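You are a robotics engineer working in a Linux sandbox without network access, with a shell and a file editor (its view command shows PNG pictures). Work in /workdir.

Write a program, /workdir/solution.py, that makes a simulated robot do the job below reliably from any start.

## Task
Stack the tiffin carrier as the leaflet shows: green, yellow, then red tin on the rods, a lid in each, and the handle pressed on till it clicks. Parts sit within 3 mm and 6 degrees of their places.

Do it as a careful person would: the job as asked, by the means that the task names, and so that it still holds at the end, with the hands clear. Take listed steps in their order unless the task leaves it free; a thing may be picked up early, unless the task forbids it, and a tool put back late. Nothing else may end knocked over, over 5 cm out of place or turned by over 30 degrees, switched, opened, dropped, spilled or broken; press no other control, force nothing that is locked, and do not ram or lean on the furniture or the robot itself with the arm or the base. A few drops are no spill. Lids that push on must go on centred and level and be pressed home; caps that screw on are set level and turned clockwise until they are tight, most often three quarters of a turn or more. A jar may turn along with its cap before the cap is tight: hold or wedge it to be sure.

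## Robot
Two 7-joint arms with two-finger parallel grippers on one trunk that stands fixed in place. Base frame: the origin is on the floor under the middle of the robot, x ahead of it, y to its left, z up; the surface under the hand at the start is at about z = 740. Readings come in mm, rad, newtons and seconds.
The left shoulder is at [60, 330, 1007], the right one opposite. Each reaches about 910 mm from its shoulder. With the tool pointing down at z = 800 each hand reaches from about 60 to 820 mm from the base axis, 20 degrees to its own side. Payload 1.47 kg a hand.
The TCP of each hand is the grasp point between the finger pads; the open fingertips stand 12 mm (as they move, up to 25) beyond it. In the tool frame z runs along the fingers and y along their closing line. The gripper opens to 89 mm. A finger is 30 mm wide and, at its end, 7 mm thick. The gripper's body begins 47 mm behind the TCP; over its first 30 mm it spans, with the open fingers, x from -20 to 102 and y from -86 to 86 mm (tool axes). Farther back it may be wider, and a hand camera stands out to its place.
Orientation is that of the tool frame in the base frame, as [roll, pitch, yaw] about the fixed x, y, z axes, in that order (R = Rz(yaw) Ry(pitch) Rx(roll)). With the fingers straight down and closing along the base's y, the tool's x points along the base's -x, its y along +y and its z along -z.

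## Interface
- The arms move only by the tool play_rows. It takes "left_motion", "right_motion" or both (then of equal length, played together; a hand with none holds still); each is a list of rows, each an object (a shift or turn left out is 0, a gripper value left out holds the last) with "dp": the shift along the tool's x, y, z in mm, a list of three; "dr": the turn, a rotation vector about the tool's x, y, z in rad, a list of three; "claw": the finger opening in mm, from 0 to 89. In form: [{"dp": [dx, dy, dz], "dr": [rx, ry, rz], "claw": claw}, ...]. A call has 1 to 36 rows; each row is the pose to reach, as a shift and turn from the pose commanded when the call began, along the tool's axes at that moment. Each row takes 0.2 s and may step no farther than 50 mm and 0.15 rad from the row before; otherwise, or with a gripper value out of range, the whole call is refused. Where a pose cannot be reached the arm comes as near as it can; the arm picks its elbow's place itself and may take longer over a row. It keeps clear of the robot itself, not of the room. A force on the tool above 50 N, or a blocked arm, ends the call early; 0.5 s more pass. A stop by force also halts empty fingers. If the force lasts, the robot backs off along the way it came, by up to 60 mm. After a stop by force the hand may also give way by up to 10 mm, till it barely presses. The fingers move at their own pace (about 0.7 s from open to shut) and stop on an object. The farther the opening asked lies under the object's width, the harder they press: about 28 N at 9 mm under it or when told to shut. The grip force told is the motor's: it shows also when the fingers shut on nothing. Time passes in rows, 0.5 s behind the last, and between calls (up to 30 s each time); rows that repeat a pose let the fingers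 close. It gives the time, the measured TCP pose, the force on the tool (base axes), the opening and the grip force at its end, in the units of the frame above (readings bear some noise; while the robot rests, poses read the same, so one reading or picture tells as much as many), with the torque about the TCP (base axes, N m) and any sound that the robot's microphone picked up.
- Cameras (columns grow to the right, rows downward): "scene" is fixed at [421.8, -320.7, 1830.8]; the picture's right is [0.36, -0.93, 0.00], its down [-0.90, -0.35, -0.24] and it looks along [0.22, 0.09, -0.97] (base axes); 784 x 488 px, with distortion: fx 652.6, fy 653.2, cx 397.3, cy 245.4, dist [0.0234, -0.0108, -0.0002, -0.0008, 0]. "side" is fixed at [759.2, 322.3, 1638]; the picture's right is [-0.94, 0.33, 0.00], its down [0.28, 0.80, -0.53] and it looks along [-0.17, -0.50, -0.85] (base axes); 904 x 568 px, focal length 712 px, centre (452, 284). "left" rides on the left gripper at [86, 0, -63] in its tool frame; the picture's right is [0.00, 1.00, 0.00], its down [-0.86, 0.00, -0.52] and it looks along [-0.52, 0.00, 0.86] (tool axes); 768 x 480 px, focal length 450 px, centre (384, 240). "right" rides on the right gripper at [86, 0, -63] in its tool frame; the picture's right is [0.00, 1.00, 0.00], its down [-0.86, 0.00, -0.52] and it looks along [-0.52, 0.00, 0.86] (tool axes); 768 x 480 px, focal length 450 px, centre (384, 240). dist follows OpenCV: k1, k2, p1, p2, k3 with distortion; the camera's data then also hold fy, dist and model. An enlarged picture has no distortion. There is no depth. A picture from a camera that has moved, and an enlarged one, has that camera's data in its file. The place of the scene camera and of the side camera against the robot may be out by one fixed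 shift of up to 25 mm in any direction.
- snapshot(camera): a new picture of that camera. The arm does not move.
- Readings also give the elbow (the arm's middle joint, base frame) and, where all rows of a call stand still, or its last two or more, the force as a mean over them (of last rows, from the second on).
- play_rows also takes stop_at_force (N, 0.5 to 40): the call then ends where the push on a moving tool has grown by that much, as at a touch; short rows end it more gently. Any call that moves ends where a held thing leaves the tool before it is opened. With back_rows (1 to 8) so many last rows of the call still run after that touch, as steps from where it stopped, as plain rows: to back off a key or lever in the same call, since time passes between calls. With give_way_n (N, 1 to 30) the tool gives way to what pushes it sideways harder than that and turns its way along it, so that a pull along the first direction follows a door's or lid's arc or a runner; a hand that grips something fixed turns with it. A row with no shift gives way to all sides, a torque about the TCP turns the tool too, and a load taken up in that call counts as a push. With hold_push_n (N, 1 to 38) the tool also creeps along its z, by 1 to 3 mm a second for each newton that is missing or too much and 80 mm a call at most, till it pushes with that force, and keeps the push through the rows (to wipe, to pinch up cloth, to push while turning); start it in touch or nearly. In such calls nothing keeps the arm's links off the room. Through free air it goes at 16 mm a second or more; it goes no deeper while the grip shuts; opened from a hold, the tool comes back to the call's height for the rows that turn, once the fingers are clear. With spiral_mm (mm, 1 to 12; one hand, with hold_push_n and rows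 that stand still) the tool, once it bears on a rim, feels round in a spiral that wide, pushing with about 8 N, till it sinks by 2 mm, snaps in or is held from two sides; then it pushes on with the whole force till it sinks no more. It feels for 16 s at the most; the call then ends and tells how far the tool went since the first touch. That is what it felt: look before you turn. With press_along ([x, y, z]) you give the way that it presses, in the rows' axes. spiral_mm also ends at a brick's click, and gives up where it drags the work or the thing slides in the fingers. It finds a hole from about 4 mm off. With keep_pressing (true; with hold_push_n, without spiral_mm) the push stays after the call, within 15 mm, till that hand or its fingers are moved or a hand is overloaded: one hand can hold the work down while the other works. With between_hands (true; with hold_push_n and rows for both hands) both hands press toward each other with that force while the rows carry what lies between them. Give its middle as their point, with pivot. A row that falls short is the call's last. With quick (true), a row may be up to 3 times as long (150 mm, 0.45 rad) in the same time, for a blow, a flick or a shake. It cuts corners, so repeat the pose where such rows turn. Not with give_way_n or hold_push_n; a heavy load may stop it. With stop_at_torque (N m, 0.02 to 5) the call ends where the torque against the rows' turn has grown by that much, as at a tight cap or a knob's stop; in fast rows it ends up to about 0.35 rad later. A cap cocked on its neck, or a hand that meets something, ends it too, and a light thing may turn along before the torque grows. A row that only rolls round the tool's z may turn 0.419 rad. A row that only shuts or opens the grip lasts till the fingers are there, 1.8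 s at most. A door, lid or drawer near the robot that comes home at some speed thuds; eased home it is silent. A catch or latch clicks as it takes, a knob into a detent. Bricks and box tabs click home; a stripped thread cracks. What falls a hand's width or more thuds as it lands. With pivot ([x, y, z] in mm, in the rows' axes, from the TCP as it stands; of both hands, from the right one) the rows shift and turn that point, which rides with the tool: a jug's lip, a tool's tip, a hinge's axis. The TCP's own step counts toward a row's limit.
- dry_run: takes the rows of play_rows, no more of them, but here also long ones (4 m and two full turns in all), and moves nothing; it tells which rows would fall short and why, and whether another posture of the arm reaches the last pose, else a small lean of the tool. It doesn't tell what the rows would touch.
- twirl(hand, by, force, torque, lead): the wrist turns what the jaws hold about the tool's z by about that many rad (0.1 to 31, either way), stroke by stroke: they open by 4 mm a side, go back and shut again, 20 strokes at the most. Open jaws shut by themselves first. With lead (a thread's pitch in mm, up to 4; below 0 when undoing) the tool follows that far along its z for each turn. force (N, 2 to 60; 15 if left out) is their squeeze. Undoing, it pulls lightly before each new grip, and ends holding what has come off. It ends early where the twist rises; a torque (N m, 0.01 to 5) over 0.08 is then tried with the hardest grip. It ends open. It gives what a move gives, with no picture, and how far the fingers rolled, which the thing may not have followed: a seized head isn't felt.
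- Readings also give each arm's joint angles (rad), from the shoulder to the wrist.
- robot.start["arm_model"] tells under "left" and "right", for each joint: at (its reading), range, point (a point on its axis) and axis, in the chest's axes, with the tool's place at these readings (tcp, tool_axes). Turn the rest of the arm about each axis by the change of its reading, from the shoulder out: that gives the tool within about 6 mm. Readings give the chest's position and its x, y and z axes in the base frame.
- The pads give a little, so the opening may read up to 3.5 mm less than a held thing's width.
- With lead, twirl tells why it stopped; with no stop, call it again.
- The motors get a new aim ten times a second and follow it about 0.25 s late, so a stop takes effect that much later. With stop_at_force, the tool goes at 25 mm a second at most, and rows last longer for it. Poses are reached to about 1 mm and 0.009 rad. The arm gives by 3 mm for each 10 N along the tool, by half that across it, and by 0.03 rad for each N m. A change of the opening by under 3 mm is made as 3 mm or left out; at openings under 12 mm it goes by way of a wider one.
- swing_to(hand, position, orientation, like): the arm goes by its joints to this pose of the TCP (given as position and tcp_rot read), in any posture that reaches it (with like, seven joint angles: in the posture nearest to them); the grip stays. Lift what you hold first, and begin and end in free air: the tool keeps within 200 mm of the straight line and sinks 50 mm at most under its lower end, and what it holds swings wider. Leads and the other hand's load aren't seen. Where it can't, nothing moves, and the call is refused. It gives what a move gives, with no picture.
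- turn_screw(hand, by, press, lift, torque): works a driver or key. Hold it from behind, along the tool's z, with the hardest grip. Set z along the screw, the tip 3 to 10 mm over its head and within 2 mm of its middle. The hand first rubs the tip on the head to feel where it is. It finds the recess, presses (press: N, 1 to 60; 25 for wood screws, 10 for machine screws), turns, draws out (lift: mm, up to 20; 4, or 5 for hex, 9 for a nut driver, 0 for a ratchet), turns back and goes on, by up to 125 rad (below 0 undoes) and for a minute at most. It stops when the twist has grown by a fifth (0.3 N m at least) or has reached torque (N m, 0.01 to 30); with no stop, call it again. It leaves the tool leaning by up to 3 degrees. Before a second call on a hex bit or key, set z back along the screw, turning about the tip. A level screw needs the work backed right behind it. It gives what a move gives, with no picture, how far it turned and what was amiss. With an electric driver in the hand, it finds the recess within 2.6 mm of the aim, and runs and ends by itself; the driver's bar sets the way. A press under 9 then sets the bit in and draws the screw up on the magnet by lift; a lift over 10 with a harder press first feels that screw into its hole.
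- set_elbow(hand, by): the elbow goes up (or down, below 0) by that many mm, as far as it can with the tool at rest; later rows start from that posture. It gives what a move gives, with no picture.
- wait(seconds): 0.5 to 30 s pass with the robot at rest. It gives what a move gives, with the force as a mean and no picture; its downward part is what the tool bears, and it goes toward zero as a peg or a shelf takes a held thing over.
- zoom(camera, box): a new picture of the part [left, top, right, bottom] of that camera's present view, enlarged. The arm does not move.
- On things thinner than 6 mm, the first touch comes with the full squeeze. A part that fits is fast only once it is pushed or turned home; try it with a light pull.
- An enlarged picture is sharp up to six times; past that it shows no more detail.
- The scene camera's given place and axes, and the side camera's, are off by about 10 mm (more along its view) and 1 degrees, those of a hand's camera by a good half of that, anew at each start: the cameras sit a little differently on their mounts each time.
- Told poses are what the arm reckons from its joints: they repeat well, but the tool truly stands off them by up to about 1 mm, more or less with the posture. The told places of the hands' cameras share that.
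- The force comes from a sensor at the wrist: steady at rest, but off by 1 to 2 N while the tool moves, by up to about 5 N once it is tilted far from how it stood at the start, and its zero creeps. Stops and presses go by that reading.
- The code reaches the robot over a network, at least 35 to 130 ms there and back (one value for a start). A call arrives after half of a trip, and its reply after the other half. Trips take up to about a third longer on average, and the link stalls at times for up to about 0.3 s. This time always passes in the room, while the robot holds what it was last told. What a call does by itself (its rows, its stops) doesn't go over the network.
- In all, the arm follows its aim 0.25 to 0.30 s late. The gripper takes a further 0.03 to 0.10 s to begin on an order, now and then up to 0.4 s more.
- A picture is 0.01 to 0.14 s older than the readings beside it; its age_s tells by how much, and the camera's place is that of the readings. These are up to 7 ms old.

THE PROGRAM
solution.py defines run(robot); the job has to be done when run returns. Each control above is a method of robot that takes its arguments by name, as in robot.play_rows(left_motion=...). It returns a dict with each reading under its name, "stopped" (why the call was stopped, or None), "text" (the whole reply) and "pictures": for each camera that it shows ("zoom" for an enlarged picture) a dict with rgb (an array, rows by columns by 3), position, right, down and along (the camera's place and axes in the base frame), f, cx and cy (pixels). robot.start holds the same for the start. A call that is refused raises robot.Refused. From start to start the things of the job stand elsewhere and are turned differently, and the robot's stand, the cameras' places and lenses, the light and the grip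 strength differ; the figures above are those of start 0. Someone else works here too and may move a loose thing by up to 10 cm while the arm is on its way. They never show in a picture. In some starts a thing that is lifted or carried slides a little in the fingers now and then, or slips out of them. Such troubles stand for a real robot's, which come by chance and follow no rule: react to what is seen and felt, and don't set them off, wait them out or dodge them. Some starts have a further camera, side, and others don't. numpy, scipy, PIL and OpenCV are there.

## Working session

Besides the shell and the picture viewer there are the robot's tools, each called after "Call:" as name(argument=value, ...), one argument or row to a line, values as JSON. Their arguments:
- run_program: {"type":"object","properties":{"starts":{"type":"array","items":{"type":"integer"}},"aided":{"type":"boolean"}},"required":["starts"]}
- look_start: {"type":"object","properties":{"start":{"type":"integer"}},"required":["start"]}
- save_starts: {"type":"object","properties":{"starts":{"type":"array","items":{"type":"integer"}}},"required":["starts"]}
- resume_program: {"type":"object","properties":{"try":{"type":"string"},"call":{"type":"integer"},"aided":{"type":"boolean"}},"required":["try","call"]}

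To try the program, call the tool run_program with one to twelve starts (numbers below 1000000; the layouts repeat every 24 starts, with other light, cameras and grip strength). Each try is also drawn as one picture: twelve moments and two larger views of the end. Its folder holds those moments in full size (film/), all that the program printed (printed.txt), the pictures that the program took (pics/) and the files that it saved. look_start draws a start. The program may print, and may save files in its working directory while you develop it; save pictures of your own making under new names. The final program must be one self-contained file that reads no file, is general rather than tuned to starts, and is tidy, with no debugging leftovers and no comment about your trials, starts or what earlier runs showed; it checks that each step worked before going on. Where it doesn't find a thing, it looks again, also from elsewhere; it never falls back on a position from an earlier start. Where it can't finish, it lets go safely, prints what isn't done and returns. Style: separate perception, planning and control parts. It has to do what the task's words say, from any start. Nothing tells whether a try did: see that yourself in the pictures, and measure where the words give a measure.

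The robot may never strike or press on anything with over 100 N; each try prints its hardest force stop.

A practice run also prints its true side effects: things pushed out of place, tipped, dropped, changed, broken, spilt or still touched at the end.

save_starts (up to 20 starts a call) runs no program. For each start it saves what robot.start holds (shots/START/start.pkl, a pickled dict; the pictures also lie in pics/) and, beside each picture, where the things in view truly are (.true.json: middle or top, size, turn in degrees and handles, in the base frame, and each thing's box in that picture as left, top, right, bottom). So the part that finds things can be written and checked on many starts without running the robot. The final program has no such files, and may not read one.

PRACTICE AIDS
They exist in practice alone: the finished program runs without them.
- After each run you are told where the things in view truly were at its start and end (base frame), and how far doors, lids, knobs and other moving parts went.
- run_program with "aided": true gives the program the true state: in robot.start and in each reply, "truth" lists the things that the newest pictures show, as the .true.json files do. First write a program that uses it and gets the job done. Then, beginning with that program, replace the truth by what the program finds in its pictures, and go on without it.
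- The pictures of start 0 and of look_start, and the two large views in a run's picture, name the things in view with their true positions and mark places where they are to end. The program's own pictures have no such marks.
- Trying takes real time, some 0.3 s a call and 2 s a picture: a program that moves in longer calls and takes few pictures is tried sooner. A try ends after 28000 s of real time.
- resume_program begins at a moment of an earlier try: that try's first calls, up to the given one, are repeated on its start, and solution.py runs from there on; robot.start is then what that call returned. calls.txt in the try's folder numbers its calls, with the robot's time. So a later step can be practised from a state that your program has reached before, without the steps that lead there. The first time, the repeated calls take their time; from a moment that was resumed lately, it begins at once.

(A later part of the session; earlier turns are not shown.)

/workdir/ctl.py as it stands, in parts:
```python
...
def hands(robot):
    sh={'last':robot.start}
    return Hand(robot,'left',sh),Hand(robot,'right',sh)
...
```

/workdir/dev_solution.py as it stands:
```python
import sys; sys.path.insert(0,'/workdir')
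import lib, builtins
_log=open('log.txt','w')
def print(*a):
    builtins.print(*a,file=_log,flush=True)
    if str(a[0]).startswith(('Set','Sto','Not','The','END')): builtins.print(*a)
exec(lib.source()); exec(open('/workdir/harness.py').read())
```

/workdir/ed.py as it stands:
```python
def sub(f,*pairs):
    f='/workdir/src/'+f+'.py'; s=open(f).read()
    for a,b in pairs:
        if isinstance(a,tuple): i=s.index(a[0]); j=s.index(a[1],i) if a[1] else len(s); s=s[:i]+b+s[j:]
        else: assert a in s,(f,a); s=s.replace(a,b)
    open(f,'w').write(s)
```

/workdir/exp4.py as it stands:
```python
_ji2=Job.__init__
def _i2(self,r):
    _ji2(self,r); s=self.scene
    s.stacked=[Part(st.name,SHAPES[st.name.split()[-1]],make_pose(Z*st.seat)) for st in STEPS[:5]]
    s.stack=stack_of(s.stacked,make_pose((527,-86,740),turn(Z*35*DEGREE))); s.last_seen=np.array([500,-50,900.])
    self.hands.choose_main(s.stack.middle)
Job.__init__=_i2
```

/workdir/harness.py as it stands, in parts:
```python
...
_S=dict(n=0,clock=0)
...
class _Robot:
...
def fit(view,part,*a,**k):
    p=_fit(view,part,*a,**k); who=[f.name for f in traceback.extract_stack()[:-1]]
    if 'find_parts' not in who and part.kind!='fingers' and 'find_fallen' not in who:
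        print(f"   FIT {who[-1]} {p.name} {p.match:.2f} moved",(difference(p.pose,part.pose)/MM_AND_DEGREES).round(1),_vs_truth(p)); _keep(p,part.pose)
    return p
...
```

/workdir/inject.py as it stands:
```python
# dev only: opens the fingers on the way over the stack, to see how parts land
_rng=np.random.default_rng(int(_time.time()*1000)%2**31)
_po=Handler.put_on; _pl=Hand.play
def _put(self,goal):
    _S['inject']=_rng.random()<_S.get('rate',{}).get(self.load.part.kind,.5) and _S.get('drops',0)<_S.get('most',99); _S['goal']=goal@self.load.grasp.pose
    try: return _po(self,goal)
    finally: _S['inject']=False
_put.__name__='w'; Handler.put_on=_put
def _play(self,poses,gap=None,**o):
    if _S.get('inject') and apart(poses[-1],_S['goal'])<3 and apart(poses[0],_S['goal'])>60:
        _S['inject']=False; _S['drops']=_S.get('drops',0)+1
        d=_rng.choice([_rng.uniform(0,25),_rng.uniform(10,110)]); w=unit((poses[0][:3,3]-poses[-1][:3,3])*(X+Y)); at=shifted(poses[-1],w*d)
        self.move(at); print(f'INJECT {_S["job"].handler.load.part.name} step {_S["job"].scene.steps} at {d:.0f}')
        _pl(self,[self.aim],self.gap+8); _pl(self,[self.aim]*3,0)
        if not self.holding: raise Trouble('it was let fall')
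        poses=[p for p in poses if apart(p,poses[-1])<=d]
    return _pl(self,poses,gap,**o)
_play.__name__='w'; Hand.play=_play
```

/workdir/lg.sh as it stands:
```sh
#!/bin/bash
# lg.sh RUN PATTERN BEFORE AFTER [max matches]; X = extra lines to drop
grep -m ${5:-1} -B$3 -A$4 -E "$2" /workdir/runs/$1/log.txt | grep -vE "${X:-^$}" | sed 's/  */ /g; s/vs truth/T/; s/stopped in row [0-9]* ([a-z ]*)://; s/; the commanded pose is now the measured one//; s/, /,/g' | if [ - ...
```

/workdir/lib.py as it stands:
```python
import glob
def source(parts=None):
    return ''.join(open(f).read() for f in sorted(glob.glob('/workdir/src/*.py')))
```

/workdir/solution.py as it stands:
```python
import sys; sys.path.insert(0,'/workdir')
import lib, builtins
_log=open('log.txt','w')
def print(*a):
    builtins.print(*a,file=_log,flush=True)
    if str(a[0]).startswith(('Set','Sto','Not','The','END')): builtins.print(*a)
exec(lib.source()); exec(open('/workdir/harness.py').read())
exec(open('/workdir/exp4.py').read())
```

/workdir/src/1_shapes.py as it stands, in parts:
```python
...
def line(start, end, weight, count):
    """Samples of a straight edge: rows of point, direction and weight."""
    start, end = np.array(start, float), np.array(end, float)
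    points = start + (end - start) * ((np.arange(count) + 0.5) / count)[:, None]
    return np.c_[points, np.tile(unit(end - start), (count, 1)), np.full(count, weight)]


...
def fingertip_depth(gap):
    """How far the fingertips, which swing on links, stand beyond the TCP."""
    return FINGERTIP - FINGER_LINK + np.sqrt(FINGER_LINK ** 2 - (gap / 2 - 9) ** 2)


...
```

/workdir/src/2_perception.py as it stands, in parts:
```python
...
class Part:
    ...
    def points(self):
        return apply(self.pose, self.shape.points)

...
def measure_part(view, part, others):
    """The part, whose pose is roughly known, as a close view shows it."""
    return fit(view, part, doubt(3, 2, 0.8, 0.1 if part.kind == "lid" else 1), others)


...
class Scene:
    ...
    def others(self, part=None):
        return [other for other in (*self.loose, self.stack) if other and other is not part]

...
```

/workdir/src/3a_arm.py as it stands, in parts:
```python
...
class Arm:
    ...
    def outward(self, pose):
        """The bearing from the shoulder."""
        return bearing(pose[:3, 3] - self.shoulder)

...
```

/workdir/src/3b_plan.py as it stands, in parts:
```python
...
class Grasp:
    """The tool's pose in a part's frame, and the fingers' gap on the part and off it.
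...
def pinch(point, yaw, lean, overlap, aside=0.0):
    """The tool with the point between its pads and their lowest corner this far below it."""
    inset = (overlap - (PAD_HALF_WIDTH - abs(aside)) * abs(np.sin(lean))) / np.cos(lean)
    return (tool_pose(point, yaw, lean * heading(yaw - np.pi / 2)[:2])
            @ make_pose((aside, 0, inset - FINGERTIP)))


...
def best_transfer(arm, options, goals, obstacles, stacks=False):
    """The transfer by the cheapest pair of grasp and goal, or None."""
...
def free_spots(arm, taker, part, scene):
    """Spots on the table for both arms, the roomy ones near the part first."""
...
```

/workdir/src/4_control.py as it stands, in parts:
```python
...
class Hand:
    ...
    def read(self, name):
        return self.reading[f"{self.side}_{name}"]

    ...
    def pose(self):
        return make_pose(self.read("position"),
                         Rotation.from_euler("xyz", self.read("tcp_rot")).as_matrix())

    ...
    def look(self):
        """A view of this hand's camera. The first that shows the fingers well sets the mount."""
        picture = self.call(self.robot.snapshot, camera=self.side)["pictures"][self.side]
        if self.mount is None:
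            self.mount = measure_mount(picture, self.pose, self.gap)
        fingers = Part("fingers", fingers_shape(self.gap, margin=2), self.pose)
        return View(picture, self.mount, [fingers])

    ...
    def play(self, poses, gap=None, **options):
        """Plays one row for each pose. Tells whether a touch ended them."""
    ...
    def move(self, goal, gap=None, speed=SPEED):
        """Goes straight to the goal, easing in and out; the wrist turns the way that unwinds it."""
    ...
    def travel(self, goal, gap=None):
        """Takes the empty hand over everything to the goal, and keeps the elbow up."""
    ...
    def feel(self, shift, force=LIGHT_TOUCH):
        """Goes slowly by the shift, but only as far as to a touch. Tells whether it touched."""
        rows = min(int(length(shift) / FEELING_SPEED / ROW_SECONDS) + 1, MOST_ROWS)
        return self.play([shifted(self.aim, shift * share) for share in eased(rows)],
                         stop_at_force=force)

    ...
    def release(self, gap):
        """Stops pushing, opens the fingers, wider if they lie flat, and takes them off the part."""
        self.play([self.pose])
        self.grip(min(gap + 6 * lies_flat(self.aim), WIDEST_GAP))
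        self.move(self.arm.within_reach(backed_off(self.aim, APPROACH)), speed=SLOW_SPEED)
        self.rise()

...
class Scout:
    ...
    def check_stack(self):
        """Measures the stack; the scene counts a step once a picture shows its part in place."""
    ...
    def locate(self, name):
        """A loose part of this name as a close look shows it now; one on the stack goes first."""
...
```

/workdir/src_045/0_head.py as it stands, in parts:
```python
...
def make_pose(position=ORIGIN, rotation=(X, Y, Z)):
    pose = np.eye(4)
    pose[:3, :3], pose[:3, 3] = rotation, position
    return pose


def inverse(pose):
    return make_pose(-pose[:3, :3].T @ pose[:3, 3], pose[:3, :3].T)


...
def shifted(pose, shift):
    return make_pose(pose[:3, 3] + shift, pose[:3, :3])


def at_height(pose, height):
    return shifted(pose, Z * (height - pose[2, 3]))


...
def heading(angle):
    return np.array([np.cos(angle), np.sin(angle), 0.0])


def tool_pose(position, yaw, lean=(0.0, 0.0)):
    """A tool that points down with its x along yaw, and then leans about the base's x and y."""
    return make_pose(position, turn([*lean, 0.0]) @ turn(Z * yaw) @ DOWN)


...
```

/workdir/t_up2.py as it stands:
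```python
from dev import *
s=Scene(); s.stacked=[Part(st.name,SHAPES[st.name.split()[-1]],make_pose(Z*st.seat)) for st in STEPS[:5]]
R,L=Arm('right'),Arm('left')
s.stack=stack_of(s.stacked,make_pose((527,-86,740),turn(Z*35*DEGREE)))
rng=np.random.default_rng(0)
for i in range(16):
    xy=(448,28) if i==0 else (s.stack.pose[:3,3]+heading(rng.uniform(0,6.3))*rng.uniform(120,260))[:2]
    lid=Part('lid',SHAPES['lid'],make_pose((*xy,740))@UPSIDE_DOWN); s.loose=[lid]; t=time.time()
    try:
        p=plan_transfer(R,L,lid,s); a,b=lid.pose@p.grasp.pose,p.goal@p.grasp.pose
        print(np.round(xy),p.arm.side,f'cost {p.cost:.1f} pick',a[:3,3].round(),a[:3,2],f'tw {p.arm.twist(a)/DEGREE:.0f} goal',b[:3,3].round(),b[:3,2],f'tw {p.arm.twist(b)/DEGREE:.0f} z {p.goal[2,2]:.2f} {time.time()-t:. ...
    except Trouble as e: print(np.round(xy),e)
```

```bash
cd /workdir; W=150 ./lg.sh 046_start111 PICK 8 16; grep -E "PICK|pick.grip|measure_part" runs/046_start111/log.txt | sed 's/  */ /g; s/ q \[[^]]*\]//' | cut -c1-110; Q=1 W=190 ./lg.sh 046_start111 "passed its limit" 9 6
```

```text
 FIT best_new lid 0.26 moved [ 2.6 0.3 1.5 1.2 -0.7 -0. ] 
 FIT best_new lid 0.28 moved [-6.1 -1.8 0.4 -1. -3. 0. ] 
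 FIT best_new lid 0.26 moved [-0.5 -3.8 3.5 2.9 1. -0. ] 
 FIT best_new lid 0.28 moved [-0.4 -3.2 3.2 6.1 2. -0. ] 
 FIT best_new lid 0.28 moved [ 0.4 -1. 7.7 3.7 0. 0. ] 
 FIT best_new lid 0.29 moved [ 5. -1.1 -3.1 3.2 1.8 0. ] 
 FIT best_new lid 0.32 moved [ 2.3 1.5 3.4 -2. -2.3 -0. ] 
 FIT find_upturned_lid lid 0.87 moved [ 1.6 1.3 -0.5 0.4 -0.2 0. ] 
PICK step 5 right lid [447. 28. 756.] cost 0.0
 459.9 r pick.travel.move [372.4,-15.0,963.3] F [0.4,-0.3,-0.4] gap 88.8 
 461.7 r pick.travel [372.1,-14.4,964.2] F [0.3,0.0,-0.3] gap 88.8 ['right hand out of reach,approached as far as the arm can: row 1']
 464.1 r pick.move [372.3,-14.5,764.6] F [0.4,-0.1,-0.5] gap 88.8 
LOOK 003_pick 
 FIT measure_part lid 0.86 moved [ 1.3 -2.4 0.1 0. 0.5 0. ] 
 465.5 r pick.move [385.0,-10.7,765.4] F [0.2,0.0,-0.4] gap 88.8 
 471.5 r pick.feel [421.6,11.2,765.3] F [0.0,0.0,-0.4] gap 88.8 
 473.2 r pick.grip [422.1,11.4,765.6] F [-0.1,1.0,1.2] gap 0.0 
 474.0 r pick.release [422.2,11.1,765.6] F [0.4,0.2,0.4] gap 0.0 
 475.4 r pick.release.grip [421.6,11.4,766.0] F [0.7,0.0,-0.6] gap 88.8 
 477.4 r pick.release.move [373.6,-16.9,766.2] F [0.4,-0.2,-0.5] gap 88.8 
 479.8 r release.rise.move [373.5,-17.0,964.6] F [0.6,0.5,-0.7] gap 88.8 
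Setback: the fingers missed the lid.
 483.2 r look_at.travel.move [523.5,-85.8,1059.6] F [-0.5,0.0,-0.4] gap 60.1 
LOOK 004_check_stack 
 FIT measure_stack frame 0.59 moved [-2.1 -0.3 -1.2 0.5 0.4 0. ] T [-0.7 3.1 -1.2] yaw -0.6 tilt 0.6/0
PICK step 5 right lid [447. 28. 756.] cost 0.0
 FIT measure_part lid 0.86 moved [ 1.3 -2.4 0.1 0. 0.5 0. ] 
 473.2 r pick.grip [422.1, 11.4, 765.6] F [-0.1, 1.0, 1.2] gap 0.0 
PICK step 5 left lid [480. 49. 757.] cost 0.0
 FIT measure_part lid 0.85 moved [ 0.9 -2.7 -0.4 0. -0. -0. ] vs truth [0.1 0.3 0.1] yaw 0.0 tilt 179.9/180
 511.1 l pick.grip [455.3, 61.2, 765.9] F [0.8, 0.1, 1.7] gap 0.0 
PICK step 5 left lid [514. 30. 755.] cost 0.0
 FIT measure_part lid 0.83 moved [ 1.1 -2. 0.8 -0.3 -0.2 0. ] vs truth [0.1 0.5 0. ] yaw 0.0 tilt 179.9/180
 552.9 l pick.grip [488.7, 41.6, 765.6] F [0.0, -1.1, 1.8] gap 0.0 
PICK step 5 left lid [549. 12. 755.] cost 0.0
 FIT measure_part lid 0.85 moved [ 1. -1.6 0.9 -0.1 -0.2 -0. ] 
 597.6 l pick.grip [524.4, 24.3, 765.7] F [-0.3, -0.3, 0.6] gap 0.0 
PICK step 5 left lid [585. -5. 756.] cost 0.0
 FIT measure_part lid 0.85 moved [ 0.8 -1.9 -0.3 -0.2 -0.1 0. ] 
 639.1 l pick.grip [566.4, 14.7, 769.0] F [-0.4, 2.3, 1.9] gap 58.0 stopped in row 1 (left hand): the force on
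PICK step 5 left lid [614. -27. 756.] cost 0.0
 FIT measure_part lid 0.88 moved [ 0.9 -2.4 -0.4 -0.1 -0.2 -0. ] vs truth [-0.7 0.4 -0.8] yaw 0.0 tilt 179.8/1
 691.0 l pick.grip [600.0, -3.5, 765.0] F [-0.6, 1.9, 3.1] gap 0.0 ['stops so far: 1, the hardest at 50 N']
PICK step 5 left lid [637. -59. 755.] cost 0.0
 FIT measure_part lid 0.89 moved [ 0.7 -2.9 0.1 -0.2 -0. 0. ] vs truth [ 0.1 0.3 -0.7] yaw 0.0 tilt 179.9/180
 734.8 l pick.grip [630.1, -33.0, 765.1] F [0.5, 0.4, 1.7] gap 0.0 ['stops so far: 1, the hardest at 50 N']
PICK step 5 left lid [649. -96. 756.] cost 0.0
 FIT measure_part lid 0.89 moved [ 1. -3. -0. -0.4 0.2 0. ] vs truth [ 0. -0.3 -0.5] yaw 0.0 tilt 179.9/180
 779.9 l pick.grip [661.4, -55.9, 764.8] F [-0.8, 0.7, 1.3] gap 0.0 ['stops so far: 1, the hardest at 50 N']
PICK step 5 right lid [ 646. -120. 756.] cost 0.0
 FIT measure_part lid 0.86 moved [-0.1 -2.4 0.3 -0.6 0.8 0. ] vs truth [-1. 0.4 0.2] yaw 0.0 tilt 179.3/180
 822.7 r pick.grip [653.9, -150.2, 765.8] F [1.7, 2.7, 2.5] gap 0.0 ['stops so far: 1, the hardest at 50 N']
PICK step 5 left lid [640. -80. 757.] cost 0.0
 FIT measure_part lid 0.90 moved [-0.1 -3.1 -1. 0. 0. -0. ] vs truth [ 0.1 0.1 -0.8] yaw 0.0 tilt 180.0/180
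 865.0 l pick.grip [648.4, -54.1, 764.8] F [0.8, 0.8, 1.7] gap 0.0 ['stops so far: 1, the hardest at 50 N']
PICK step 5 left lid [ 634. -119. 756.] cost 0.0
 FIT measure_part lid 0.90 moved [ 0.7 -3. -0.5 -0.3 0.2 -0. ] vs truth [ 0.1 -0.2 -0.7] yaw 0.0 tilt 180.0/18
 916.7 l pick.grip [642.3, -93.9, 764.7] F [-1.4, 1.4, 3.1] gap 0.0 ['stops so far: 1, the hardest at 50 N']
 FIT find_upturned_lid lid 0.81 moved [-1.7 -0.4 -1. 0.2 0.2 0. ] 
PICK step 5 left lid [585. -5. 756.] cost 0.0
 623.1 r park.travel.move [300.2,-370.7,1019.1] F [0.1,0.3,0.2] gap 60.1 q [-0.3,-0.8,0.1,2.6,0.1,1.4,-0.3] 
 628.1 l pick.travel.move [524.5,56.0,964.0] F [0.2,0.1,0.1] gap 88.4 q [0.8,-0.0,-0.2,2.3,2.0,0.2,-2.1] 
 630.5 l pick.move [524.6,55.6,764.8] F [0.3,-0.2,-0.1] gap 88.4 q [0.8,0.5,-0.3,2.3,2.6,0.6,-2.8] 
LOOK 015_pick 
 FIT measure_part lid 0.85 moved [ 0.8 -1.9 -0.3 -0.2 -0.1 0. ] 
 631.9 l pick.move [534.0,44.5,764.4] F [0.0,-0.1,-0.2] gap 88.4 q [0.8,0.5,-0.3,2.2,2.6,0.6,-2.7] 
 638.1 l pick.feel [564.2,14.3,764.8] F [0.0,0.2,-0.2] gap 88.4 q [0.8,0.6,-0.3,2.1,2.6,0.5,-2.7] 
 639.1 l pick.grip [566.4,14.7,769.0] F [-0.4,2.3,1.9] gap 58.0 q [0.8,0.6,-0.3,2.1,2.6,0.5,-2.7]  the force on the tool passed its limit at 50 N (the readings are from after the stop); the 
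Setback: the left hand didn't arrive:  the force on the tool passed its limit at 50 N (the readings are from after the stop).
 639.8 l travel.rise.move [566.0,15.3,770.7] F [0.2,-0.2,0.0] gap 0.0 q [0.8,0.6,-0.3,2.1,2.6,0.5,-2.7]  the held thing left the tool ['stops so far: 1,the hardest at 50 N']
Setback: the left hand didn't arrive:  the held thing left the tool.
 642.0 l travel.rise.move [566.2,16.1,769.9] F [0.0,0.0,-0.2] gap 0.0 q [0.6,0.6,-0.2,2.1,2.3,0.9,-2.6] ['stops so far: 1,the hardest at 50 N']
 645.6 l travel.rise.move [566.4,15.2,964.4] F [0.2,-0.1,-0.1] gap 0.0 q [1.0,0.5,-0.6,1.5,0.3,1.3,-0.5] ['stops so far: 1,the hardest at 50 N']
 648.8 l travel.untwist.move [540.6,330.9,1020.3] F [0.3,-0.1,0.2] gap 0.0 q [0.9,0.0,-0.9,1.9,0.0,1.3,-0.0] ['stops so far: 1,the hardest at 50 N']
```

```bash
cd /workdir; cat > exp5.py <<'E'
def run(robot):
    job=Job(_Robot(robot)); s=job.scene; job.scout.check_stack()
    for lean,yaw,x in ((55,30,12),(0,200,None),(70,30,12),(0,200,None)):
        lid=job.scout.locate('lid'); h=job.hands.use(job.hands.main.arm); lean*=DEGREE; way=heading(yaw*DEGREE)
        if x is None: ty=(yaw-180)*DEGREE
        else: ty=yaw*DEGREE
        def tool(c,x):
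            if not lean: return tool_pose(np.r_[c[:2],TABLE+5+fingertip_depth(86)]-(x+15.5)*way,ty)
            return pinch(np.r_[c[:2],TABLE+14.8]-x*way,ty,lean,7,8)@make_pose(Z*(FINGERTIP-fingertip_depth(86)))
        t=tool(lid.pose[:3,3],70 if lean else 40)
        h.travel(at_height(t,TRAVEL_HEIGHT),89); h.move(shifted(t,Z*30)); lid=measure_part(h.look(),lid,[s.stack])
        h.move(tool(lid.pose[:3,3],40)); h.feel(way*28)
        h.play([h.aim]*3,78); print('RESULT',lean/DEGREE,h.gap,h.read('grip_force'))
        with suppress(Trouble): h.move(shifted(h.aim,Z*15))
        h.look(); print('RESULT lifted',h.gap,h.read('grip_force'),[(t['centre'],t['tilt']) for t in _S['truth'] if t['name']=='tin lid'])
        with suppress(Trouble): h.move(shifted(h.aim,-Z*14))
        h.release(89); s.loose=[lid]
E
(cat dev_solution.py; echo "exec(open('/workdir/exp4.py').read()); exec(open('/workdir/exp5.py').read())") > solution.py; sed -i "s/'find_fallen' not in who/'find_askew' not in who/" harness.py
```

```text
(no output)
```

Call:
resume_program(
  try="043_start111",
  call=213,
  aided=true,
)

```text
start 111: the program crashed; ended at 550 s after 55 calls; force stops 0; side effects: none; picture: runs/047_start111/film.png
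truly, at the start (base frame, mm): tiffin frame middle [525.0, -87.0, 827.0], turned 35.0 degrees; green tin middle [502.0, -301.0, 764.0], turned 131.0 degrees; tin lid middle [738.0, 333.0, 748.0], turned -103.0 degrees; yellow tin middle [568.0, 140.0, 764.0], turned 100.0 degrees; tin lid middle [687.0, -267.0, 748.0], turned -178.0 degrees; red tin middle [595.0, -489.0, 764.0], turned 16.0 degrees; tin lid middle [729.0, 127.0, 748.0], turned -70.0 degrees; tiffin handle middle [680.0, -54.0, 750.0], turned -111.0 degrees
truly, at the end (base frame, mm): 
Traceback (most recent call last):
  File "<string>", line 11, in run
  File "<string>", line 1422, in travel
  File "<string>", line 1402, in move
  File "<string>", line 1390, in play
<run_path>.Trouble: the right hand didn't arrive: out of reach
```

```bash
cd /workdir; d=$(ls -d runs/* | tail -1); echo $d; grep -E "RESULT|measure_part|LOOK" $d/log.txt | sed 's/  */ /g' | cut -c1-170
```

```text
runs/047_start111
LOOK 001_check_stack 
LOOK 002_locate 
LOOK 003_run 
 FIT measure_part lid 0.80 moved [ 1.1 -2.5 -0.1 0.1 0.7 0. ] 
RESULT 55.0 88.4 26.7
LOOK 004_run 
RESULT lifted 88.4 27.0 [([448.0, 28.0, 764.0], 180), ([527.0, -87.0, 786.0], 0), ([524.0, -88.0, 836.0], 0)]
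LOOK 005_locate 
LOOK 006_run 
 FIT measure_part lid 0.78 moved [-0.7 -2.3 -1.2 0.3 0.3 0. ] vs truth [-1. 0.2 -0.1] yaw 0.0 tilt 179.4/180
RESULT 0.0 88.8 27.9
LOOK 007_run 
RESULT lifted 88.8 27.9 [([445.0, 27.0, 763.0], 180), ([525.0, -90.0, 786.0], 0), ([523.0, -92.0, 836.0], 0)]
LOOK 008_locate 
LOOK 009_run 
 FIT measure_part lid 0.86 moved [ 1.3 -2.4 -0.3 -0. 0.5 0. ] vs truth [-0.4 0.4 0.1] yaw 0.0 tilt 179.5/180
RESULT 70.0 86.5 27.5
LOOK 010_run 
RESULT lifted 86.5 27.3 [([442.0, 28.0, 763.0], 180), ([525.0, -90.0, 786.0], 0), ([523.0, -92.0, 836.0], 0)]
LOOK 011_locate 
```

```bash
cd /workdir; cat > e1.py <<'E'
from ed import sub
sub('3b_plan',
(('def upturned_lid_grasps','def handle_grasps'),'''def upturned_lid_grasps():
    """By its wall, which is wider than the fingers open: they slide on as far as they will go."""
    opened = make_pose(Z * (FINGERTIP - fingertip_depth(WIDEST_GAP)))
    for yaw in np.arange(0, 360, 15) * DEGREE:
        tool = pinch(Z * LID_PLUG - 10 * heading(yaw), yaw, CHORD_LEAN, 7, 8) @ opened
        yield Grasp(UPSIDE_DOWN @ tool, WIDEST_GAP - 2, WIDEST_GAP, 0.0)


'''))
E
python e1.py; (cat dev_solution.py; echo "exec(open('/workdir/exp4.py').read())") > solution.py
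```

```text
(no output)
```

Call:
resume_program(
  try="043_start111",
  call=213,
  aided=true,
)

```text
start 111: the program ran to its end; ended at 855 s after 173 calls; force stops 0; side effects: none; picture: runs/048_start111/film.png
truly, at the start (base frame, mm): tiffin frame middle [525.0, -87.0, 827.0], turned 35.0 degrees; green tin middle [502.0, -301.0, 764.0], turned 131.0 degrees; tin lid middle [738.0, 333.0, 748.0], turned -103.0 degrees; yellow tin middle [568.0, 140.0, 764.0], turned 100.0 degrees; tin lid middle [687.0, -267.0, 748.0], turned -178.0 degrees; red tin middle [595.0, -489.0, 764.0], turned 16.0 degrees; tin lid middle [729.0, 127.0, 748.0], turned -70.0 degrees; tiffin handle middle [680.0, -54.0, 750.0], turned -111.0 degrees
truly, at the end (base frame, mm): tiffin frame middle [526.0, -86.0, 827.0], turned 35.0 degrees; green tin middle [527.0, -86.0, 769.0], turned -145.0 degrees; tin lid middle [527.0, -86.0, 886.0], turned -126.0 degrees; yellow tin middle [525.0, -86.0, 819.0], turned 35.0 degrees; tin lid middle [528.0, -86.0, 786.0], turned -174.0 degrees; red tin middle [527.0, -86.0, 869.0], turned 35.0 degrees; tin lid middle [525.0, -87.0, 836.0], turned -122.0 degrees; tiffin handle middle [526.0, -86.0, 920.0], turned -146.0 degrees
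Setback: the part left the fingers.
Setback: the right hand didn't arrive: out of reach.
Setback: the part left the fingers.
Setback: the right hand didn't arrive: out of reach.
Setback: the right hand didn't arrive: out of reach.
Setback: the right hand didn't arrive: out of reach.
Setback: the right hand didn't arrive: out of reach.
Setback: the part left the fingers.
Setback: the part left the fingers.
Setback: the part left the fingers.
The carrier is stacked and its handle has clicked.
END clock 854.9 looks 33 cpu 53
```

```bash
cd /workdir; d=$(ls runs | tail -1); W=150 X="measure_stack" ./lg.sh $d PICK 0 42
```

```text
PICK step 5 left lid [446. 28. 757.] cost 0.0
 458.7 r park.travel.move [299.7,-369.6,1019.0] F [0.1,-0.3,0.0] gap 60.1 
 463.7 l pick.travel.move [396.1,77.2,964.7] F [-0.1,0.3,-0.1] gap 88.8 
 465.5 l pick.travel [396.5,77.9,964.6] F [-0.1,0.0,-0.3] gap 88.8 ['left hand out of reach,approached as far as the arm can: row 1']
 467.9 l pick.move [396.8,78.2,767.1] F [-0.1,0.2,-0.3] gap 88.8 
LOOK 003_pick 
 FIT measure_part lid 0.88 moved [ 1.1 -2.6 -0.2 -0.2 0.2 0. ] 
 469.6 l pick.move [406.6,66.6,767.8] F [-0.2,0.0,-0.2] gap 88.8 
 475.6 l pick.feel [437.1,36.8,767.6] F [-0.4,0.5,0.0] gap 88.8 
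 476.6 l pick.grip [437.7,36.2,767.7] F [-0.4,0.6,0.3] gap 88.8 
 478.2 l set_down.carry.move [437.4,36.2,830.2] F [-0.2,0.1,-0.4] gap 88.8 
 483.9 l set_down.carry.move [404.3,88.7,862.9] F [0.2,0.0,-0.3] gap 24.8  the held thing left the tool 
Setback: the part left the fingers.
 485.7 l travel.rise.move [403.8,88.8,964.6] F [0.0,0.2,-0.3] gap 0.0 
 488.7 l travel.untwist.move [540.3,329.4,1019.8] F [-0.2,-0.1,-0.5] gap 0.0 
 491.5 l park.travel.untwist [540.2,329.8,1020.3] F [0.2,0.1,-0.2] gap 0.0 
 494.3 l park.travel.move [299.3,369.6,1020.5] F [0.0,-0.1,0.2] gap 0.0 
 497.9 r look_at.travel.move [521.9,-83.6,1060.1] F [-0.4,0.1,0.0] gap 60.1 
LOOK 004_check_stack 
 FIT find_upturned_lid lid 0.81 moved [-4.6 1.9 0.3 0.1 -0.1 -0. ] T [-1.4 6.3 0.8] yaw 0.0 tilt 179.9/180
 502.4 r look_at.travel.move [332.2,23.3,963.8] F [-0.2,-0.2,-0.1] gap 60.1 
LOOK 005_locate 
 FIT find_upturned_lid lid 0.87 moved [-0.7 -0.6 -0.1 0.4 -0.1 -0. ] T [-2.2 2.8 0.4] yaw 0.0 tilt 179.6/180
PICK step 5 right lid [348. 39. 757.] cost 0.0
 508.8 r pick.travel.move [297.3,-11.4,963.9] F [0.9,0.6,0.1] gap 88.8 
 511.2 r pick.move [297.2,-11.5,767.5] F [0.8,0.9,-0.2] gap 88.8 
LOOK 006_pick 
 FIT measure_part lid 0.85 moved [ 1.7 -2.5 0.1 -0.1 0.8 0. ] T [-0.6 0.3 0.5] yaw 0.0 tilt 179.2/180
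 512.6 r pick.move [308.7,-4.6,768.6] F [0.6,0.4,-0.3] gap 88.8 
 518.6 r pick.feel [338.4,25.9,768.1] F [0.7,0.6,-0.3] gap 88.8 
```

```bash
cd /workdir; d=$(ls runs | tail -1); grep -E "PICK|set_down|Setb|pick.grip|put_aside|empty|let_go" runs/$d/log.txt | sed 's/  */ /g; s/ F \[[^]]*\]//; s/, /,/g; s/stopped in //' | cut -c1-140 | sed -n 6,70p
```

```text
PICK step 5 right lid [348. 39. 757.] cost 0.0
 519.6 r pick.grip [338.6,26.3,768.9] gap 88.0 q [0.6,0.7,0.4,2.7,0.2,-1.3,-0.2] 
 521.2 r set_down.carry.move [338.5,25.9,830.9] gap 86.8 q [0.6,0.4,0.4,2.8,0.3,-1.1,-0.2] 
 525.6 r set_down.carry.move [359.8,-159.3,851.9] gap 86.8 q [0.1,-0.1,0.0,2.6,-2.3,-0.4,2.9] 
 528.9 r set_down.carry.move [373.8,-292.5,865.8] gap 86.8 q [-1.9,-1.4,1.3,2.5,-1.8,-1.7,3.1] ['right hand out of reach,approached as far a
Setback: the right hand didn't arrive: out of reach.
 529.9 r set_down.carry.move [372.7,-293.5,880.7] gap 86.8 q [-1.9,-1.4,1.3,2.5,-1.8,-1.7,3.1] ['right hand out of reach,approached as far a
 534.3 r empty_hands.feel [373.1,-293.9,817.7] gap 54.3 q [-1.9,-1.2,1.5,2.5,-1.8,-1.4,3.1] row 19 (right hand): TOUCH 
Setback: the part left the fingers.
Setback: the right hand didn't arrive: out of reach.
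Setback: the right hand didn't arrive: out of reach.
Setback: the right hand didn't arrive: out of reach.
Setback: the right hand didn't arrive: out of reach.
PICK step 5 right lid [ 380. -283. 757.] cost 0.0
 592.1 r pick.grip [371.3,-298.1,768.6] gap 88.8 q [-0.4,0.1,-0.1,2.8,1.5,1.0,-2.9] 
 593.9 r set_down.carry.move [371.9,-298.5,831.1] gap 18.9 q [-0.4,-0.2,-0.1,2.9,1.3,1.0,-2.6] row 5 (right hand): the held thing left the t
Setback: the part left the fingers.
PICK step 5 right lid [ 380. -279. 757.] cost 0.0
 628.2 r pick.grip [369.0,-271.6,767.3] gap 88.8 q [0.4,0.2,0.3,2.8,-1.5,1.0,2.9] 
 629.8 r set_down.carry.move [367.8,-271.4,830.5] gap 88.8 q [0.4,-0.2,0.3,2.9,-1.3,0.9,2.6] 
 634.6 r set_down.carry.move [381.4,-344.4,873.0] gap 88.8 q [0.5,-0.4,-0.5,2.7,-0.3,0.8,1.7] 
 637.9 r set_down.move [381.2,-358.6,829.7] gap 0.0 q [1.4,-0.5,-2.0,2.4,0.4,1.1,0.7] row 13 (right hand): the held thing left the tool; the
Setback: the part left the fingers.
PICK step 5 right lid [ 403. -399. 740.] cost 0.0
 667.2 r pick.grip [402.7,-401.3,769.7] gap 17.9 q [0.2,0.0,-0.4,2.7,0.0,0.4,-0.2] 
 688.0 r put_on.let_go.release [526.4,-85.6,907.2] gap 17.9 q [0.5,0.2,-0.1,1.9,0.0,1.0,-0.1] 
 689.0 r let_go.release.grip [526.5,-85.9,906.8] gap 31.6 q [0.5,0.2,-0.1,1.9,0.0,1.0,-0.1] 
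 690.6 r let_go.release.move [526.0,-85.9,942.5] gap 31.6 q [0.5,0.2,-0.0,1.9,0.0,1.1,-0.1] 
PICK step 6 right handle [702. -60. 750.] cost 0.5
 736.8 r pick.grip [663.9,-45.1,768.2] gap 16.0 q [0.4,0.9,0.1,1.2,-0.3,1.0,-0.6] 
 738.9 r set_down.carry.move [663.0,-45.0,899.3] gap 16.0 q [0.4,0.8,0.1,1.1,-0.2,1.3,-0.6] 
 742.7 r set_down.carry.move [601.2,-280.1,907.9] gap 16.0 q [0.2,0.3,-0.1,1.8,0.0,1.0,-0.0] 
 746.5 r set_down.move [607.7,-323.4,823.7] gap 16.0 q [-0.5,0.9,0.1,1.4,0.9,1.6,-0.8] 
 751.6 r set_down.feel [607.3,-323.8,788.9] gap 16.0 q [-0.5,1.0,0.1,1.4,0.9,1.6,-0.8] row 23 (right hand): TOUCH 
 752.4 r set_down.let_go.release [607.3,-323.8,788.9] gap 16.0 q [-0.5,1.0,0.1,1.4,0.9,1.6,-0.8] 
 753.4 r let_go.release.grip [607.2,-323.9,788.8] gap 30.0 q [-0.5,1.0,0.1,1.4,0.9,1.6,-0.8] 
 755.4 r let_go.release.move [615.0,-379.6,789.1] gap 30.0 q [-0.5,1.1,0.1,1.2,0.8,1.7,-0.8] 
PICK step 6 right handle [ 605. -318. 738.] cost 0.0
 778.4 r pick.grip [604.8,-320.0,788.8] gap 15.6 q [-0.1,0.5,0.1,1.9,-0.1,0.7,0.0] 
Setback: the part left the fingers.
PICK step 6 right handle [ 608. -323. 739.] cost 0.0
 803.4 r pick.grip [607.0,-324.7,789.4] gap 15.6 q [-0.1,0.5,0.1,1.9,-0.1,0.7,0.1] 
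 822.1 r put_on.let_go.release [525.9,-86.6,946.3] gap 15.6 q [0.1,0.2,0.4,1.9,-0.1,1.1,-0.1] 
 823.1 r let_go.release.grip [525.9,-86.6,946.3] gap 24.4 q [0.1,0.2,0.4,1.9,-0.1,1.1,-0.1] 
 824.7 r let_go.release.move [526.5,-87.6,981.0] gap 24.4 q [0.1,0.2,0.4,1.8,-0.0,1.2,-0.1] 
```

```bash
cd /workdir; grep -L Setback runs/04[013]_*/printed.txt | cut -d/ -f2 | tr '\n' ' '; Q=1 W=175 X="FIT|SEEN" ./lg.sh 048_start111 "empty_hands.feel" 0 22 | sed 's/ F \[[^]]*\]//'; cat > e1.py <<'E'
from ed import sub
sub('3a_arm',('55 * DEGREE, 110 * DEGREE','50 * DEGREE, 102 * DEGREE'))
sub('3b_plan',
('CHORD_LEAN, 7, 8)','CHORD_LEAN, 7, 7)'),
(('def plan_turning_over','def plan_setting_down'),'''def plan_turning_over(arm, taker, lid, scene, options):
    """A transfer that stands an upturned lid on its edge, leaning so as to tip upright, or None.

    The hand comes from the side, since the wrist would spin if it passed the forearm's line.
    """
    spots = free_spots(arm, taker, lid, scene)[:8]
    for cost, grasp in sorted(options, key=lambda option: option[0]):
        twist = arm.twist(lid.pose @ grasp.pose)
        goals = [pinch(spot, arm.outward(make_pose(spot)) + twist, CHORD_LEAN - TURN_OVER, 0)
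                 @ inverse(grasp.pose) for spot in spots if abs(twist) > 50 * DEGREE]
        goals = [shifted(goal, Z * (TABLE - lid.at(goal).points[:, 2].min())) for goal in goals]
        plan = best_transfer(arm, [(cost, grasp)], goals, scene.others())
        if plan:
            return plan
    return None


'''),('''    if part.upturned and options:
        return plan_turning_over(arm, taker, part, scene, min(options, key=lambda pair: pair[0]))
''','''    if part.upturned:
        return plan_turning_over(arm, taker, part, scene, options)
'''))
E
python e1.py; python t_up2.py | cut -c1-150 | head -6; cat > exp6.py <<'E'
_S['rate']={'tin':0,'lid':.7,'handle':0}; _S['most']=6
_r0=_rng
class _R:
    random=staticmethod(_r0.random); uniform=staticmethod(_r0.uniform); choice=staticmethod(lambda l:_r0.uniform(55,85))
_rng=_R
E
(cat dev_solution.py; echo "exec(open('/workdir/inject.py').read()); exec(open('/workdir/exp6.py').read())") > solution.py
```

```text
040_start87 040_start88 041_start100 041_start104 041_start96 041_start97 041_start99 043_start110 043_start114 043_start115 043_start116  534.3 r empty_hands.feel [373.1,-293.9,817.7] gap 54.3 q [-1.9,-1.2,1.5,2.5,-1.8,-1.4,3.1]  TOUCH 
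Setback: the part left the fingers.
 536.3 r travel.rise.move [373.3,-295.0,817.5] gap 0.0 q [-2.3,-0.9,1.7,2.5,-1.8,-1.4,2.8] 
 537.9 r travel.rise.move [372.5,-295.0,901.4] gap 0.0 q [-2.0,-1.2,1.3,2.4,-1.9,-1.6,3.1] ['right hand out of reach,approached as far as the arm can: row 5 (r
Setback: the right hand didn't arrive: out of reach.
 539.7 r travel.rise.move [372.9,-294.7,901.1] gap 0.0 q [-2.2,-0.8,1.6,2.4,-2.0,-1.5,3.0] 
 541.1 r travel.rise.move [371.9,-295.5,926.5] gap 0.0 q [-2.0,-1.0,1.3,2.3,-2.0,-1.7,3.1] ['right hand out of reach,approached as far as the arm can: row 4 (r
Setback: the right hand didn't arrive: out of reach.
 542.9 r travel.rise.move [371.5,-296.4,926.2] gap 0.0 q [-2.3,-0.8,1.6,2.3,-2.0,-1.7,3.0] 
 544.5 r travel.rise.move [370.8,-296.8,938.8] gap 0.0 q [-2.1,-0.9,1.4,2.3,-2.0,-1.7,3.1] ['right hand out of reach,approached as far as the arm can: row 5 (r
Setback: the right hand didn't arrive: out of reach.
 546.3 r travel.rise.move [371.0,-296.4,939.1] gap 0.0 q [-2.4,-0.7,1.7,2.3,-2.1,-1.7,3.0] 
 547.9 r travel.rise.move [369.9,-297.8,946.6] gap 0.0 q [-2.1,-0.8,1.4,2.3,-2.1,-1.7,3.1] ['right hand out of reach,approached as far as the arm can: row 5 (
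Setback: the right hand didn't arrive: out of reach.
 549.7 r travel.rise.move [369.7,-297.8,947.0] gap 0.0 q [-2.5,-0.6,1.8,2.3,-2.1,-1.7,3.0] 
 551.3 r travel.rise.move [368.6,-298.7,952.5] gap 0.0 q [-2.1,-0.8,1.4,2.3,-2.1,-1.7,3.1] ['right hand out of reach,approached as far as the arm can: row 5 (
 556.1 r travel.untwist.move [540.2,-330.8,1019.2] gap 0.0 q [-2.6,-0.9,1.9,1.1,-2.3,-1.7,2.6] 
 562.1 r look_at.travel.untwist [540.0,-329.9,1019.6] gap 0.0 q [-0.6,0.0,0.6,1.9,-0.0,1.3,0.0] 
 564.9 r look_at.travel.move [522.5,-84.8,1060.8] gap 60.1 q [-0.3,0.2,0.8,1.6,-0.2,1.4,0.1] 
LOOK 007_check_stack 
[448  28] left cost 0.4 pick [434.  24. 768.] [ 0.74  0.2  -0.64] tw 54 goal [414.  95. 800.] [-0.75 -0.23 -0.62] tw 50 z 0.21 1.0s
[ 425. -207.] right cost 0.3 pick [ 413. -199.  768.] [ 0.66 -0.38 -0.64] tw -50 goal [ 404. -347.  800.] [-0.52  0.59 -0.62] tw -46 z 0.21 0.6s
[645. -55.] left cost 2.2 pick [649. -41. 768.] [-0.2  -0.74 -0.64] tw -73 goal [368.  51. 800.] [ 0.27  0.74 -0.62] tw -68 z 0.21 0.5s
[ 626. -313.] right cost 0.5 pick [ 619. -326.  768.] [ 0.38  0.66 -0.64] tw 60 goal [ 580. -335.  800.] [-0.45 -0.65 -0.62] tw 56 z 0.21 0.5s
[ 354. -226.] right cost 0.4 pick [ 342. -218.  768.] [ 0.66 -0.38 -0.64] tw -52 goal [ 403. -347.  800.] [-0.51  0.6  -0.62] tw -47 z 0.21 0.5s
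[ 286. -156.] right cost 0.4 pick [ 286. -171.  768.] [ 0.    0.77 -0.64] tw 55 goal [ 448. -338.  800.] [-0.51 -0.6  -0.62] tw 51 z 0.21 1.0s
```

Call:
run_program(
  starts=[87,100,110,115],
  aided=true,
)

```text
start 87: the program ran to its end; ended at 483 s after 224 calls; force stops 0; side effects: none; picture: runs/049_start87/film.png
truly, at the start (base frame, mm): tiffin frame middle [525.0, -87.0, 827.0], turned 35.0 degrees; green tin middle [502.0, -301.0, 764.0], turned 131.0 degrees; tin lid middle [738.0, 333.0, 748.0], turned -103.0 degrees; yellow tin middle [568.0, 140.0, 764.0], turned 100.0 degrees; tin lid middle [687.0, -267.0, 748.0], turned -178.0 degrees; red tin middle [595.0, -489.0, 764.0], turned 16.0 degrees; tin lid middle [729.0, 127.0, 748.0], turned -70.0 degrees; tiffin handle middle [680.0, -54.0, 750.0], turned -111.0 degrees
truly, at the end (base frame, mm): tiffin frame middle [526.0, -87.0, 827.0], turned 35.0 degrees; green tin middle [527.0, -88.0, 769.0], turned -145.0 degrees; tin lid middle [738.0, 333.0, 748.0], turned -103.0 degrees; yellow tin middle [526.0, -86.0, 819.0], turned 36.0 degrees; tin lid middle [527.0, -88.0, 786.0], turned -174.0 degrees; red tin middle [526.0, -86.0, 867.0], turned 35.0 degrees; tin lid middle [526.0, -85.0, 884.0], turned -133.0 degrees; tiffin handle middle [526.0, -87.0, 920.0], turned -146.0 degrees
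Setback: the lid has moved.
The carrier is stacked and its handle has clicked.
END clock 482.5 looks 46 cpu 41

start 100: the program ran to its end; ended at 1136 s after 477 calls; force stops 0; side effects: tin lid was dropped, not set down; tin lid was dropped, not set down; picture: runs/049_start100/film.png
truly, at the start (base frame, mm): tiffin frame middle [661.0, -184.0, 827.0], turned 8.0 degrees; green tin middle [530.0, -364.0, 764.0], turned -86.0 degrees; tin lid middle [599.0, 184.0, 748.0], turned -88.0 degrees; yellow tin middle [421.0, 34.0, 764.0], turned -115.0 degrees; tin lid middle [465.0, -162.0, 748.0], turned 74.0 degrees; red tin middle [540.0, -559.0, 764.0], turned -1.0 degrees; tin lid middle [697.0, 17.0, 748.0], turned 13.0 degrees; tiffin handle middle [788.0, -153.0, 764.0], turned -99.0 degrees
truly, at the end (base frame, mm): tiffin frame middle [661.0, -184.0, 827.0], turned 8.0 degrees; green tin middle [662.0, -185.0, 769.0], turned 8.0 degrees; tin lid middle [599.0, 184.0, 748.0], turned -88.0 degrees; yellow tin middle [421.0, 34.0, 764.0], turned -115.0 degrees; tin lid middle [639.0, -272.0, 774.0], turned 82.0 degrees; red tin middle [540.0, -559.0, 764.0], turned -1.0 degrees; tin lid middle [657.0, -98.0, 775.0], turned 21.0 degrees; tiffin handle middle [788.0, -153.0, 764.0], turned -99.0 degrees
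Setback: the green tin has moved.
Setback: it was let fall.
Setback: no lid is to be found.
Setback: no lid is to be found.
Setback: no lid is to be found.
Setback: no lid is to be found.
Setback: no lid is to be found.
Setback: no lid is to be found.
Setback: no lid is to be found.
Setback: it was let fall.
Setback: no lid is to be found.
Setback: no lid is to be found.
Setback: no lid is to be found.
Not done: put on the lid, put on the yellow tin, put on the lid, put on the red tin, put on the lid, put on the handle, press the handle till it clicks.
END clock 1135.8 looks 212 cpu 495

start 110: the program ran to its end; ended at 892 s after 402 calls; force stops 0; side effects: tin lid was dropped, not set down; picture: runs/049_start110/film.png
truly, at the start (base frame, mm): tiffin frame middle [577.0, -74.0, 827.0], turned -169.0 degrees; green tin middle [559.0, -266.0, 764.0], turned 161.0 degrees; tin lid middle [631.0, 312.0, 748.0], turned 160.0 degrees; yellow tin middle [627.0, 101.0, 764.0], turned -111.0 degrees; tin lid middle [745.0, -296.0, 748.0], turned -172.0 degrees; red tin middle [663.0, -463.0, 764.0], turned -123.0 degrees; tin lid middle [795.0, 79.0, 748.0], turned 48.0 degrees; tiffin handle middle [745.0, -91.0, 750.0], turned 91.0 degrees
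truly, at the end (base frame, mm): tiffin frame middle [577.0, -74.0, 827.0], turned -169.0 degrees; green tin middle [578.0, -73.0, 769.0], turned -170.0 degrees; tin lid middle [578.0, -73.0, 836.0], turned 99.0 degrees; yellow tin middle [578.0, -72.0, 819.0], turned -169.0 degrees; tin lid middle [578.0, -73.0, 786.0], turned -161.0 degrees; red tin middle [577.0, -73.0, 869.0], turned -169.0 degrees; tin lid middle [559.0, -317.0, 748.0], turned 49.0 degrees; tiffin handle middle [745.0, -91.0, 750.0], turned 91.0 degrees
Setback: the lid has moved.
Setback: it was let fall.
Setback: the fingers missed the lid.
Setback: the fingers missed the lid.
Setback: it was let fall.
Setback: it was let fall.
Setback: it was let fall.
Setback: it was let fall.
Not done: put on the lid, put on the handle, press the handle till it clicks.
END clock 891.5 looks 79 cpu 85

start 115: the program ran to its end; ended at 910 s after 386 calls; force stops 0; side effects: tin lid was dropped, not set down; picture: runs/049_start115/film.png
truly, at the start (base frame, mm): tiffin frame middle [640.0, -103.0, 827.0], turned 148.0 degrees; green tin middle [564.0, -297.0, 764.0], turned -45.0 degrees; tin lid middle [779.0, 262.0, 748.0], turned 128.0 degrees; yellow tin middle [380.0, 70.0, 764.0], turned 128.0 degrees; tin lid middle [757.0, -322.0, 748.0], turned 152.0 degrees; red tin middle [688.0, -530.0, 764.0], turned -76.0 degrees; tin lid middle [712.0, 71.0, 748.0], turned 57.0 degrees; tiffin handle middle [800.0, -110.0, 764.0], turned -92.0 degrees
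truly, at the end (base frame, mm): tiffin frame middle [640.0, -103.0, 827.0], turned 148.0 degrees; green tin middle [640.0, -102.0, 769.0], turned -32.0 degrees; tin lid middle [779.0, 262.0, 748.0], turned 128.0 degrees; yellow tin middle [380.0, 70.0, 764.0], turned 128.0 degrees; tin lid middle [616.0, -184.0, 775.0], turned 75.0 degrees; red tin middle [688.0, -530.0, 764.0], turned -76.0 degrees; tin lid middle [712.0, 71.0, 748.0], turned 57.0 degrees; tiffin handle middle [800.0, -110.0, 764.0], turned -92.0 degrees
Setback: it was let fall.
Setback: it was let fall.
Setback: no lid is to be found.
Setback: no lid is to be found.
Setback: no lid is to be found.
Setback: no lid is to be found.
Setback: no lid is to be found.
Setback: no lid is to be found.
Setback: no lid is to be found.
Setback: no lid is to be found.
Setback: no lid is to be found.
Setback: no lid is to be found.
Not done: put on the lid, put on the yellow tin, put on the lid, put on the red tin, put on the lid, put on the handle, press the handle till it clicks.
END clock 910.0 looks 170 cpu 382
```

```bash
cd /workdir; cp cand_043.py solution.py; W=130 X="^ +[0-9]" ./lg.sh 049_start87 "lid has moved" 32 14
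```

```text
 FIT line_up yellow tin 0.93 moved [-0. -0. -0.7 0.4 -0.1 -0.6] T [ 0.1 -0. -1.5] yaw -0.6 tilt 0.6/1
 FIT line_up frame 0.77 moved [ 0.3 -0.2 -0.2 0.1 0.1 0. ] T [0.3 0. 0.6] yaw -0.1 tilt 0.3/0
LOOK 019_line_up 
 FIT line_up yellow tin 0.93 moved [ 0.1 0. -0.8 0.4 -0. -0.6] T [ 0. -0.3 -1.6] yaw -0.1 tilt 0.1/0
 FIT line_up frame 0.78 moved [ 0.2 -0.5 -0.4 0. 0. 0. ] T [ 0.2 -0.1 0.4] yaw -0.1 tilt 0.3/0
LOOK 020_check_stack 
 FIT measure_stack frame 0.82 moved [-1.4 1. 0.3 0.4 0.1 0.4] T [-0.7 0.7 0.3] yaw 0.2 tilt 0.4/0
 FIT measure_stack frame 0.71 moved [-0. -0.1 -0. 0. 0. 0. ] T [-0.7 0.6 0.3] yaw 0.3 tilt 0.4/0
 FIT measure_stack frame 0.71 moved [ 0.1 0. 0. 0. -0. -0.3] T [-0.6 0.7 0.3] yaw -0.0 tilt 0.4/0
 FIT measure_stack yellow tin 0.91 moved [-0.2 -0.3 -0.1 -0.4 0.1 0.7] T [-0.8 0.7 0.1] yaw -0.3 tilt 0.3/0
 FIT measure_stack yellow tin 0.91 moved [-0.1 0. 0. -0. 0. 0.7] T [-0.7 0.8 0.3] yaw -0.4 tilt 0.4/0
LOOK 021_locate 
 SEEN lid 0.90 [739. 330. 739.] T [ 0.8 -2.7 -0.8] yaw 0.0 tilt 0.2/0
 SEEN lid 0.90 [729. 125. 740.] T [ 0.2 -2.2 0.4] yaw 0.0 tilt 0.2/0
 SEEN handle 0.77 [702. -66. 752.] T [-0.4 -2.9 -0.7] yaw -0.4 tilt 96.3/96
PICK step 3 left lid [729. 125. 740.] cost 0.0
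LOOK 022_pick 
 FIT measure_part lid 0.12 moved [-0.2 4.7 0.6 0.1 -0.1 0. ] T [-28.9 -48.5 0. ] yaw 0.0 tilt 0.1/0
Setback: the lid has moved.
LOOK 023_check_stack 
 FIT measure_stack frame 0.63 moved [ 0.8 -0.3 -0.2 0.3 -0.2 -0.1] T [-0.4 0.6 -0.2] yaw -0.2 tilt 0.4/0
 FIT measure_stack frame 0.75 moved [-0.2 -0.1 0. -0. 0. 0. ] T [-0.5 0.5 -0.2] yaw -0.1 tilt 0.4/0
 FIT measure_stack frame 0.72 moved [ 0.2 -0.1 0. 0. -0. 0. ] T [-0.2 0.5 -0.2] yaw -0.1 tilt 0.4/0
 FIT measure_stack lid 0.41 moved [ 3. -1.3 2.1 3.5 -0.3 0. ] T [ 1.6 -0.4 52.4] yaw 0.0 tilt 3.9/0
 FIT measure_stack frame 0.63 moved [ 0.8 -0.3 -0.2 0.3 -0.2 -0.1] T [-0.4 0.6 -0.2] yaw -0.2 tilt 0.4/0
 FIT measure_stack frame 0.75 moved [-0.2 -0.1 0. -0. 0. 0. ] T [-0.5 0.5 -0.2] yaw -0.1 tilt 0.4/0
 FIT measure_stack frame 0.72 moved [ 0.2 -0.1 0. 0. -0. 0. ] T [-0.2 0.5 -0.2] yaw -0.1 tilt 0.4/0
 FIT measure_stack lid 0.41 moved [ 3. -1.3 2.1 3.5 -0.3 0. ] T [ 1.6 -0.4 52.4] yaw 0.0 tilt 3.9/0
 FIT measure_stack frame 0.82 moved [ 0.2 -0.1 0.5 0.4 0. 0.2] T [-0.6 0.6 0.5] yaw 0.2 tilt 0.4/0
```

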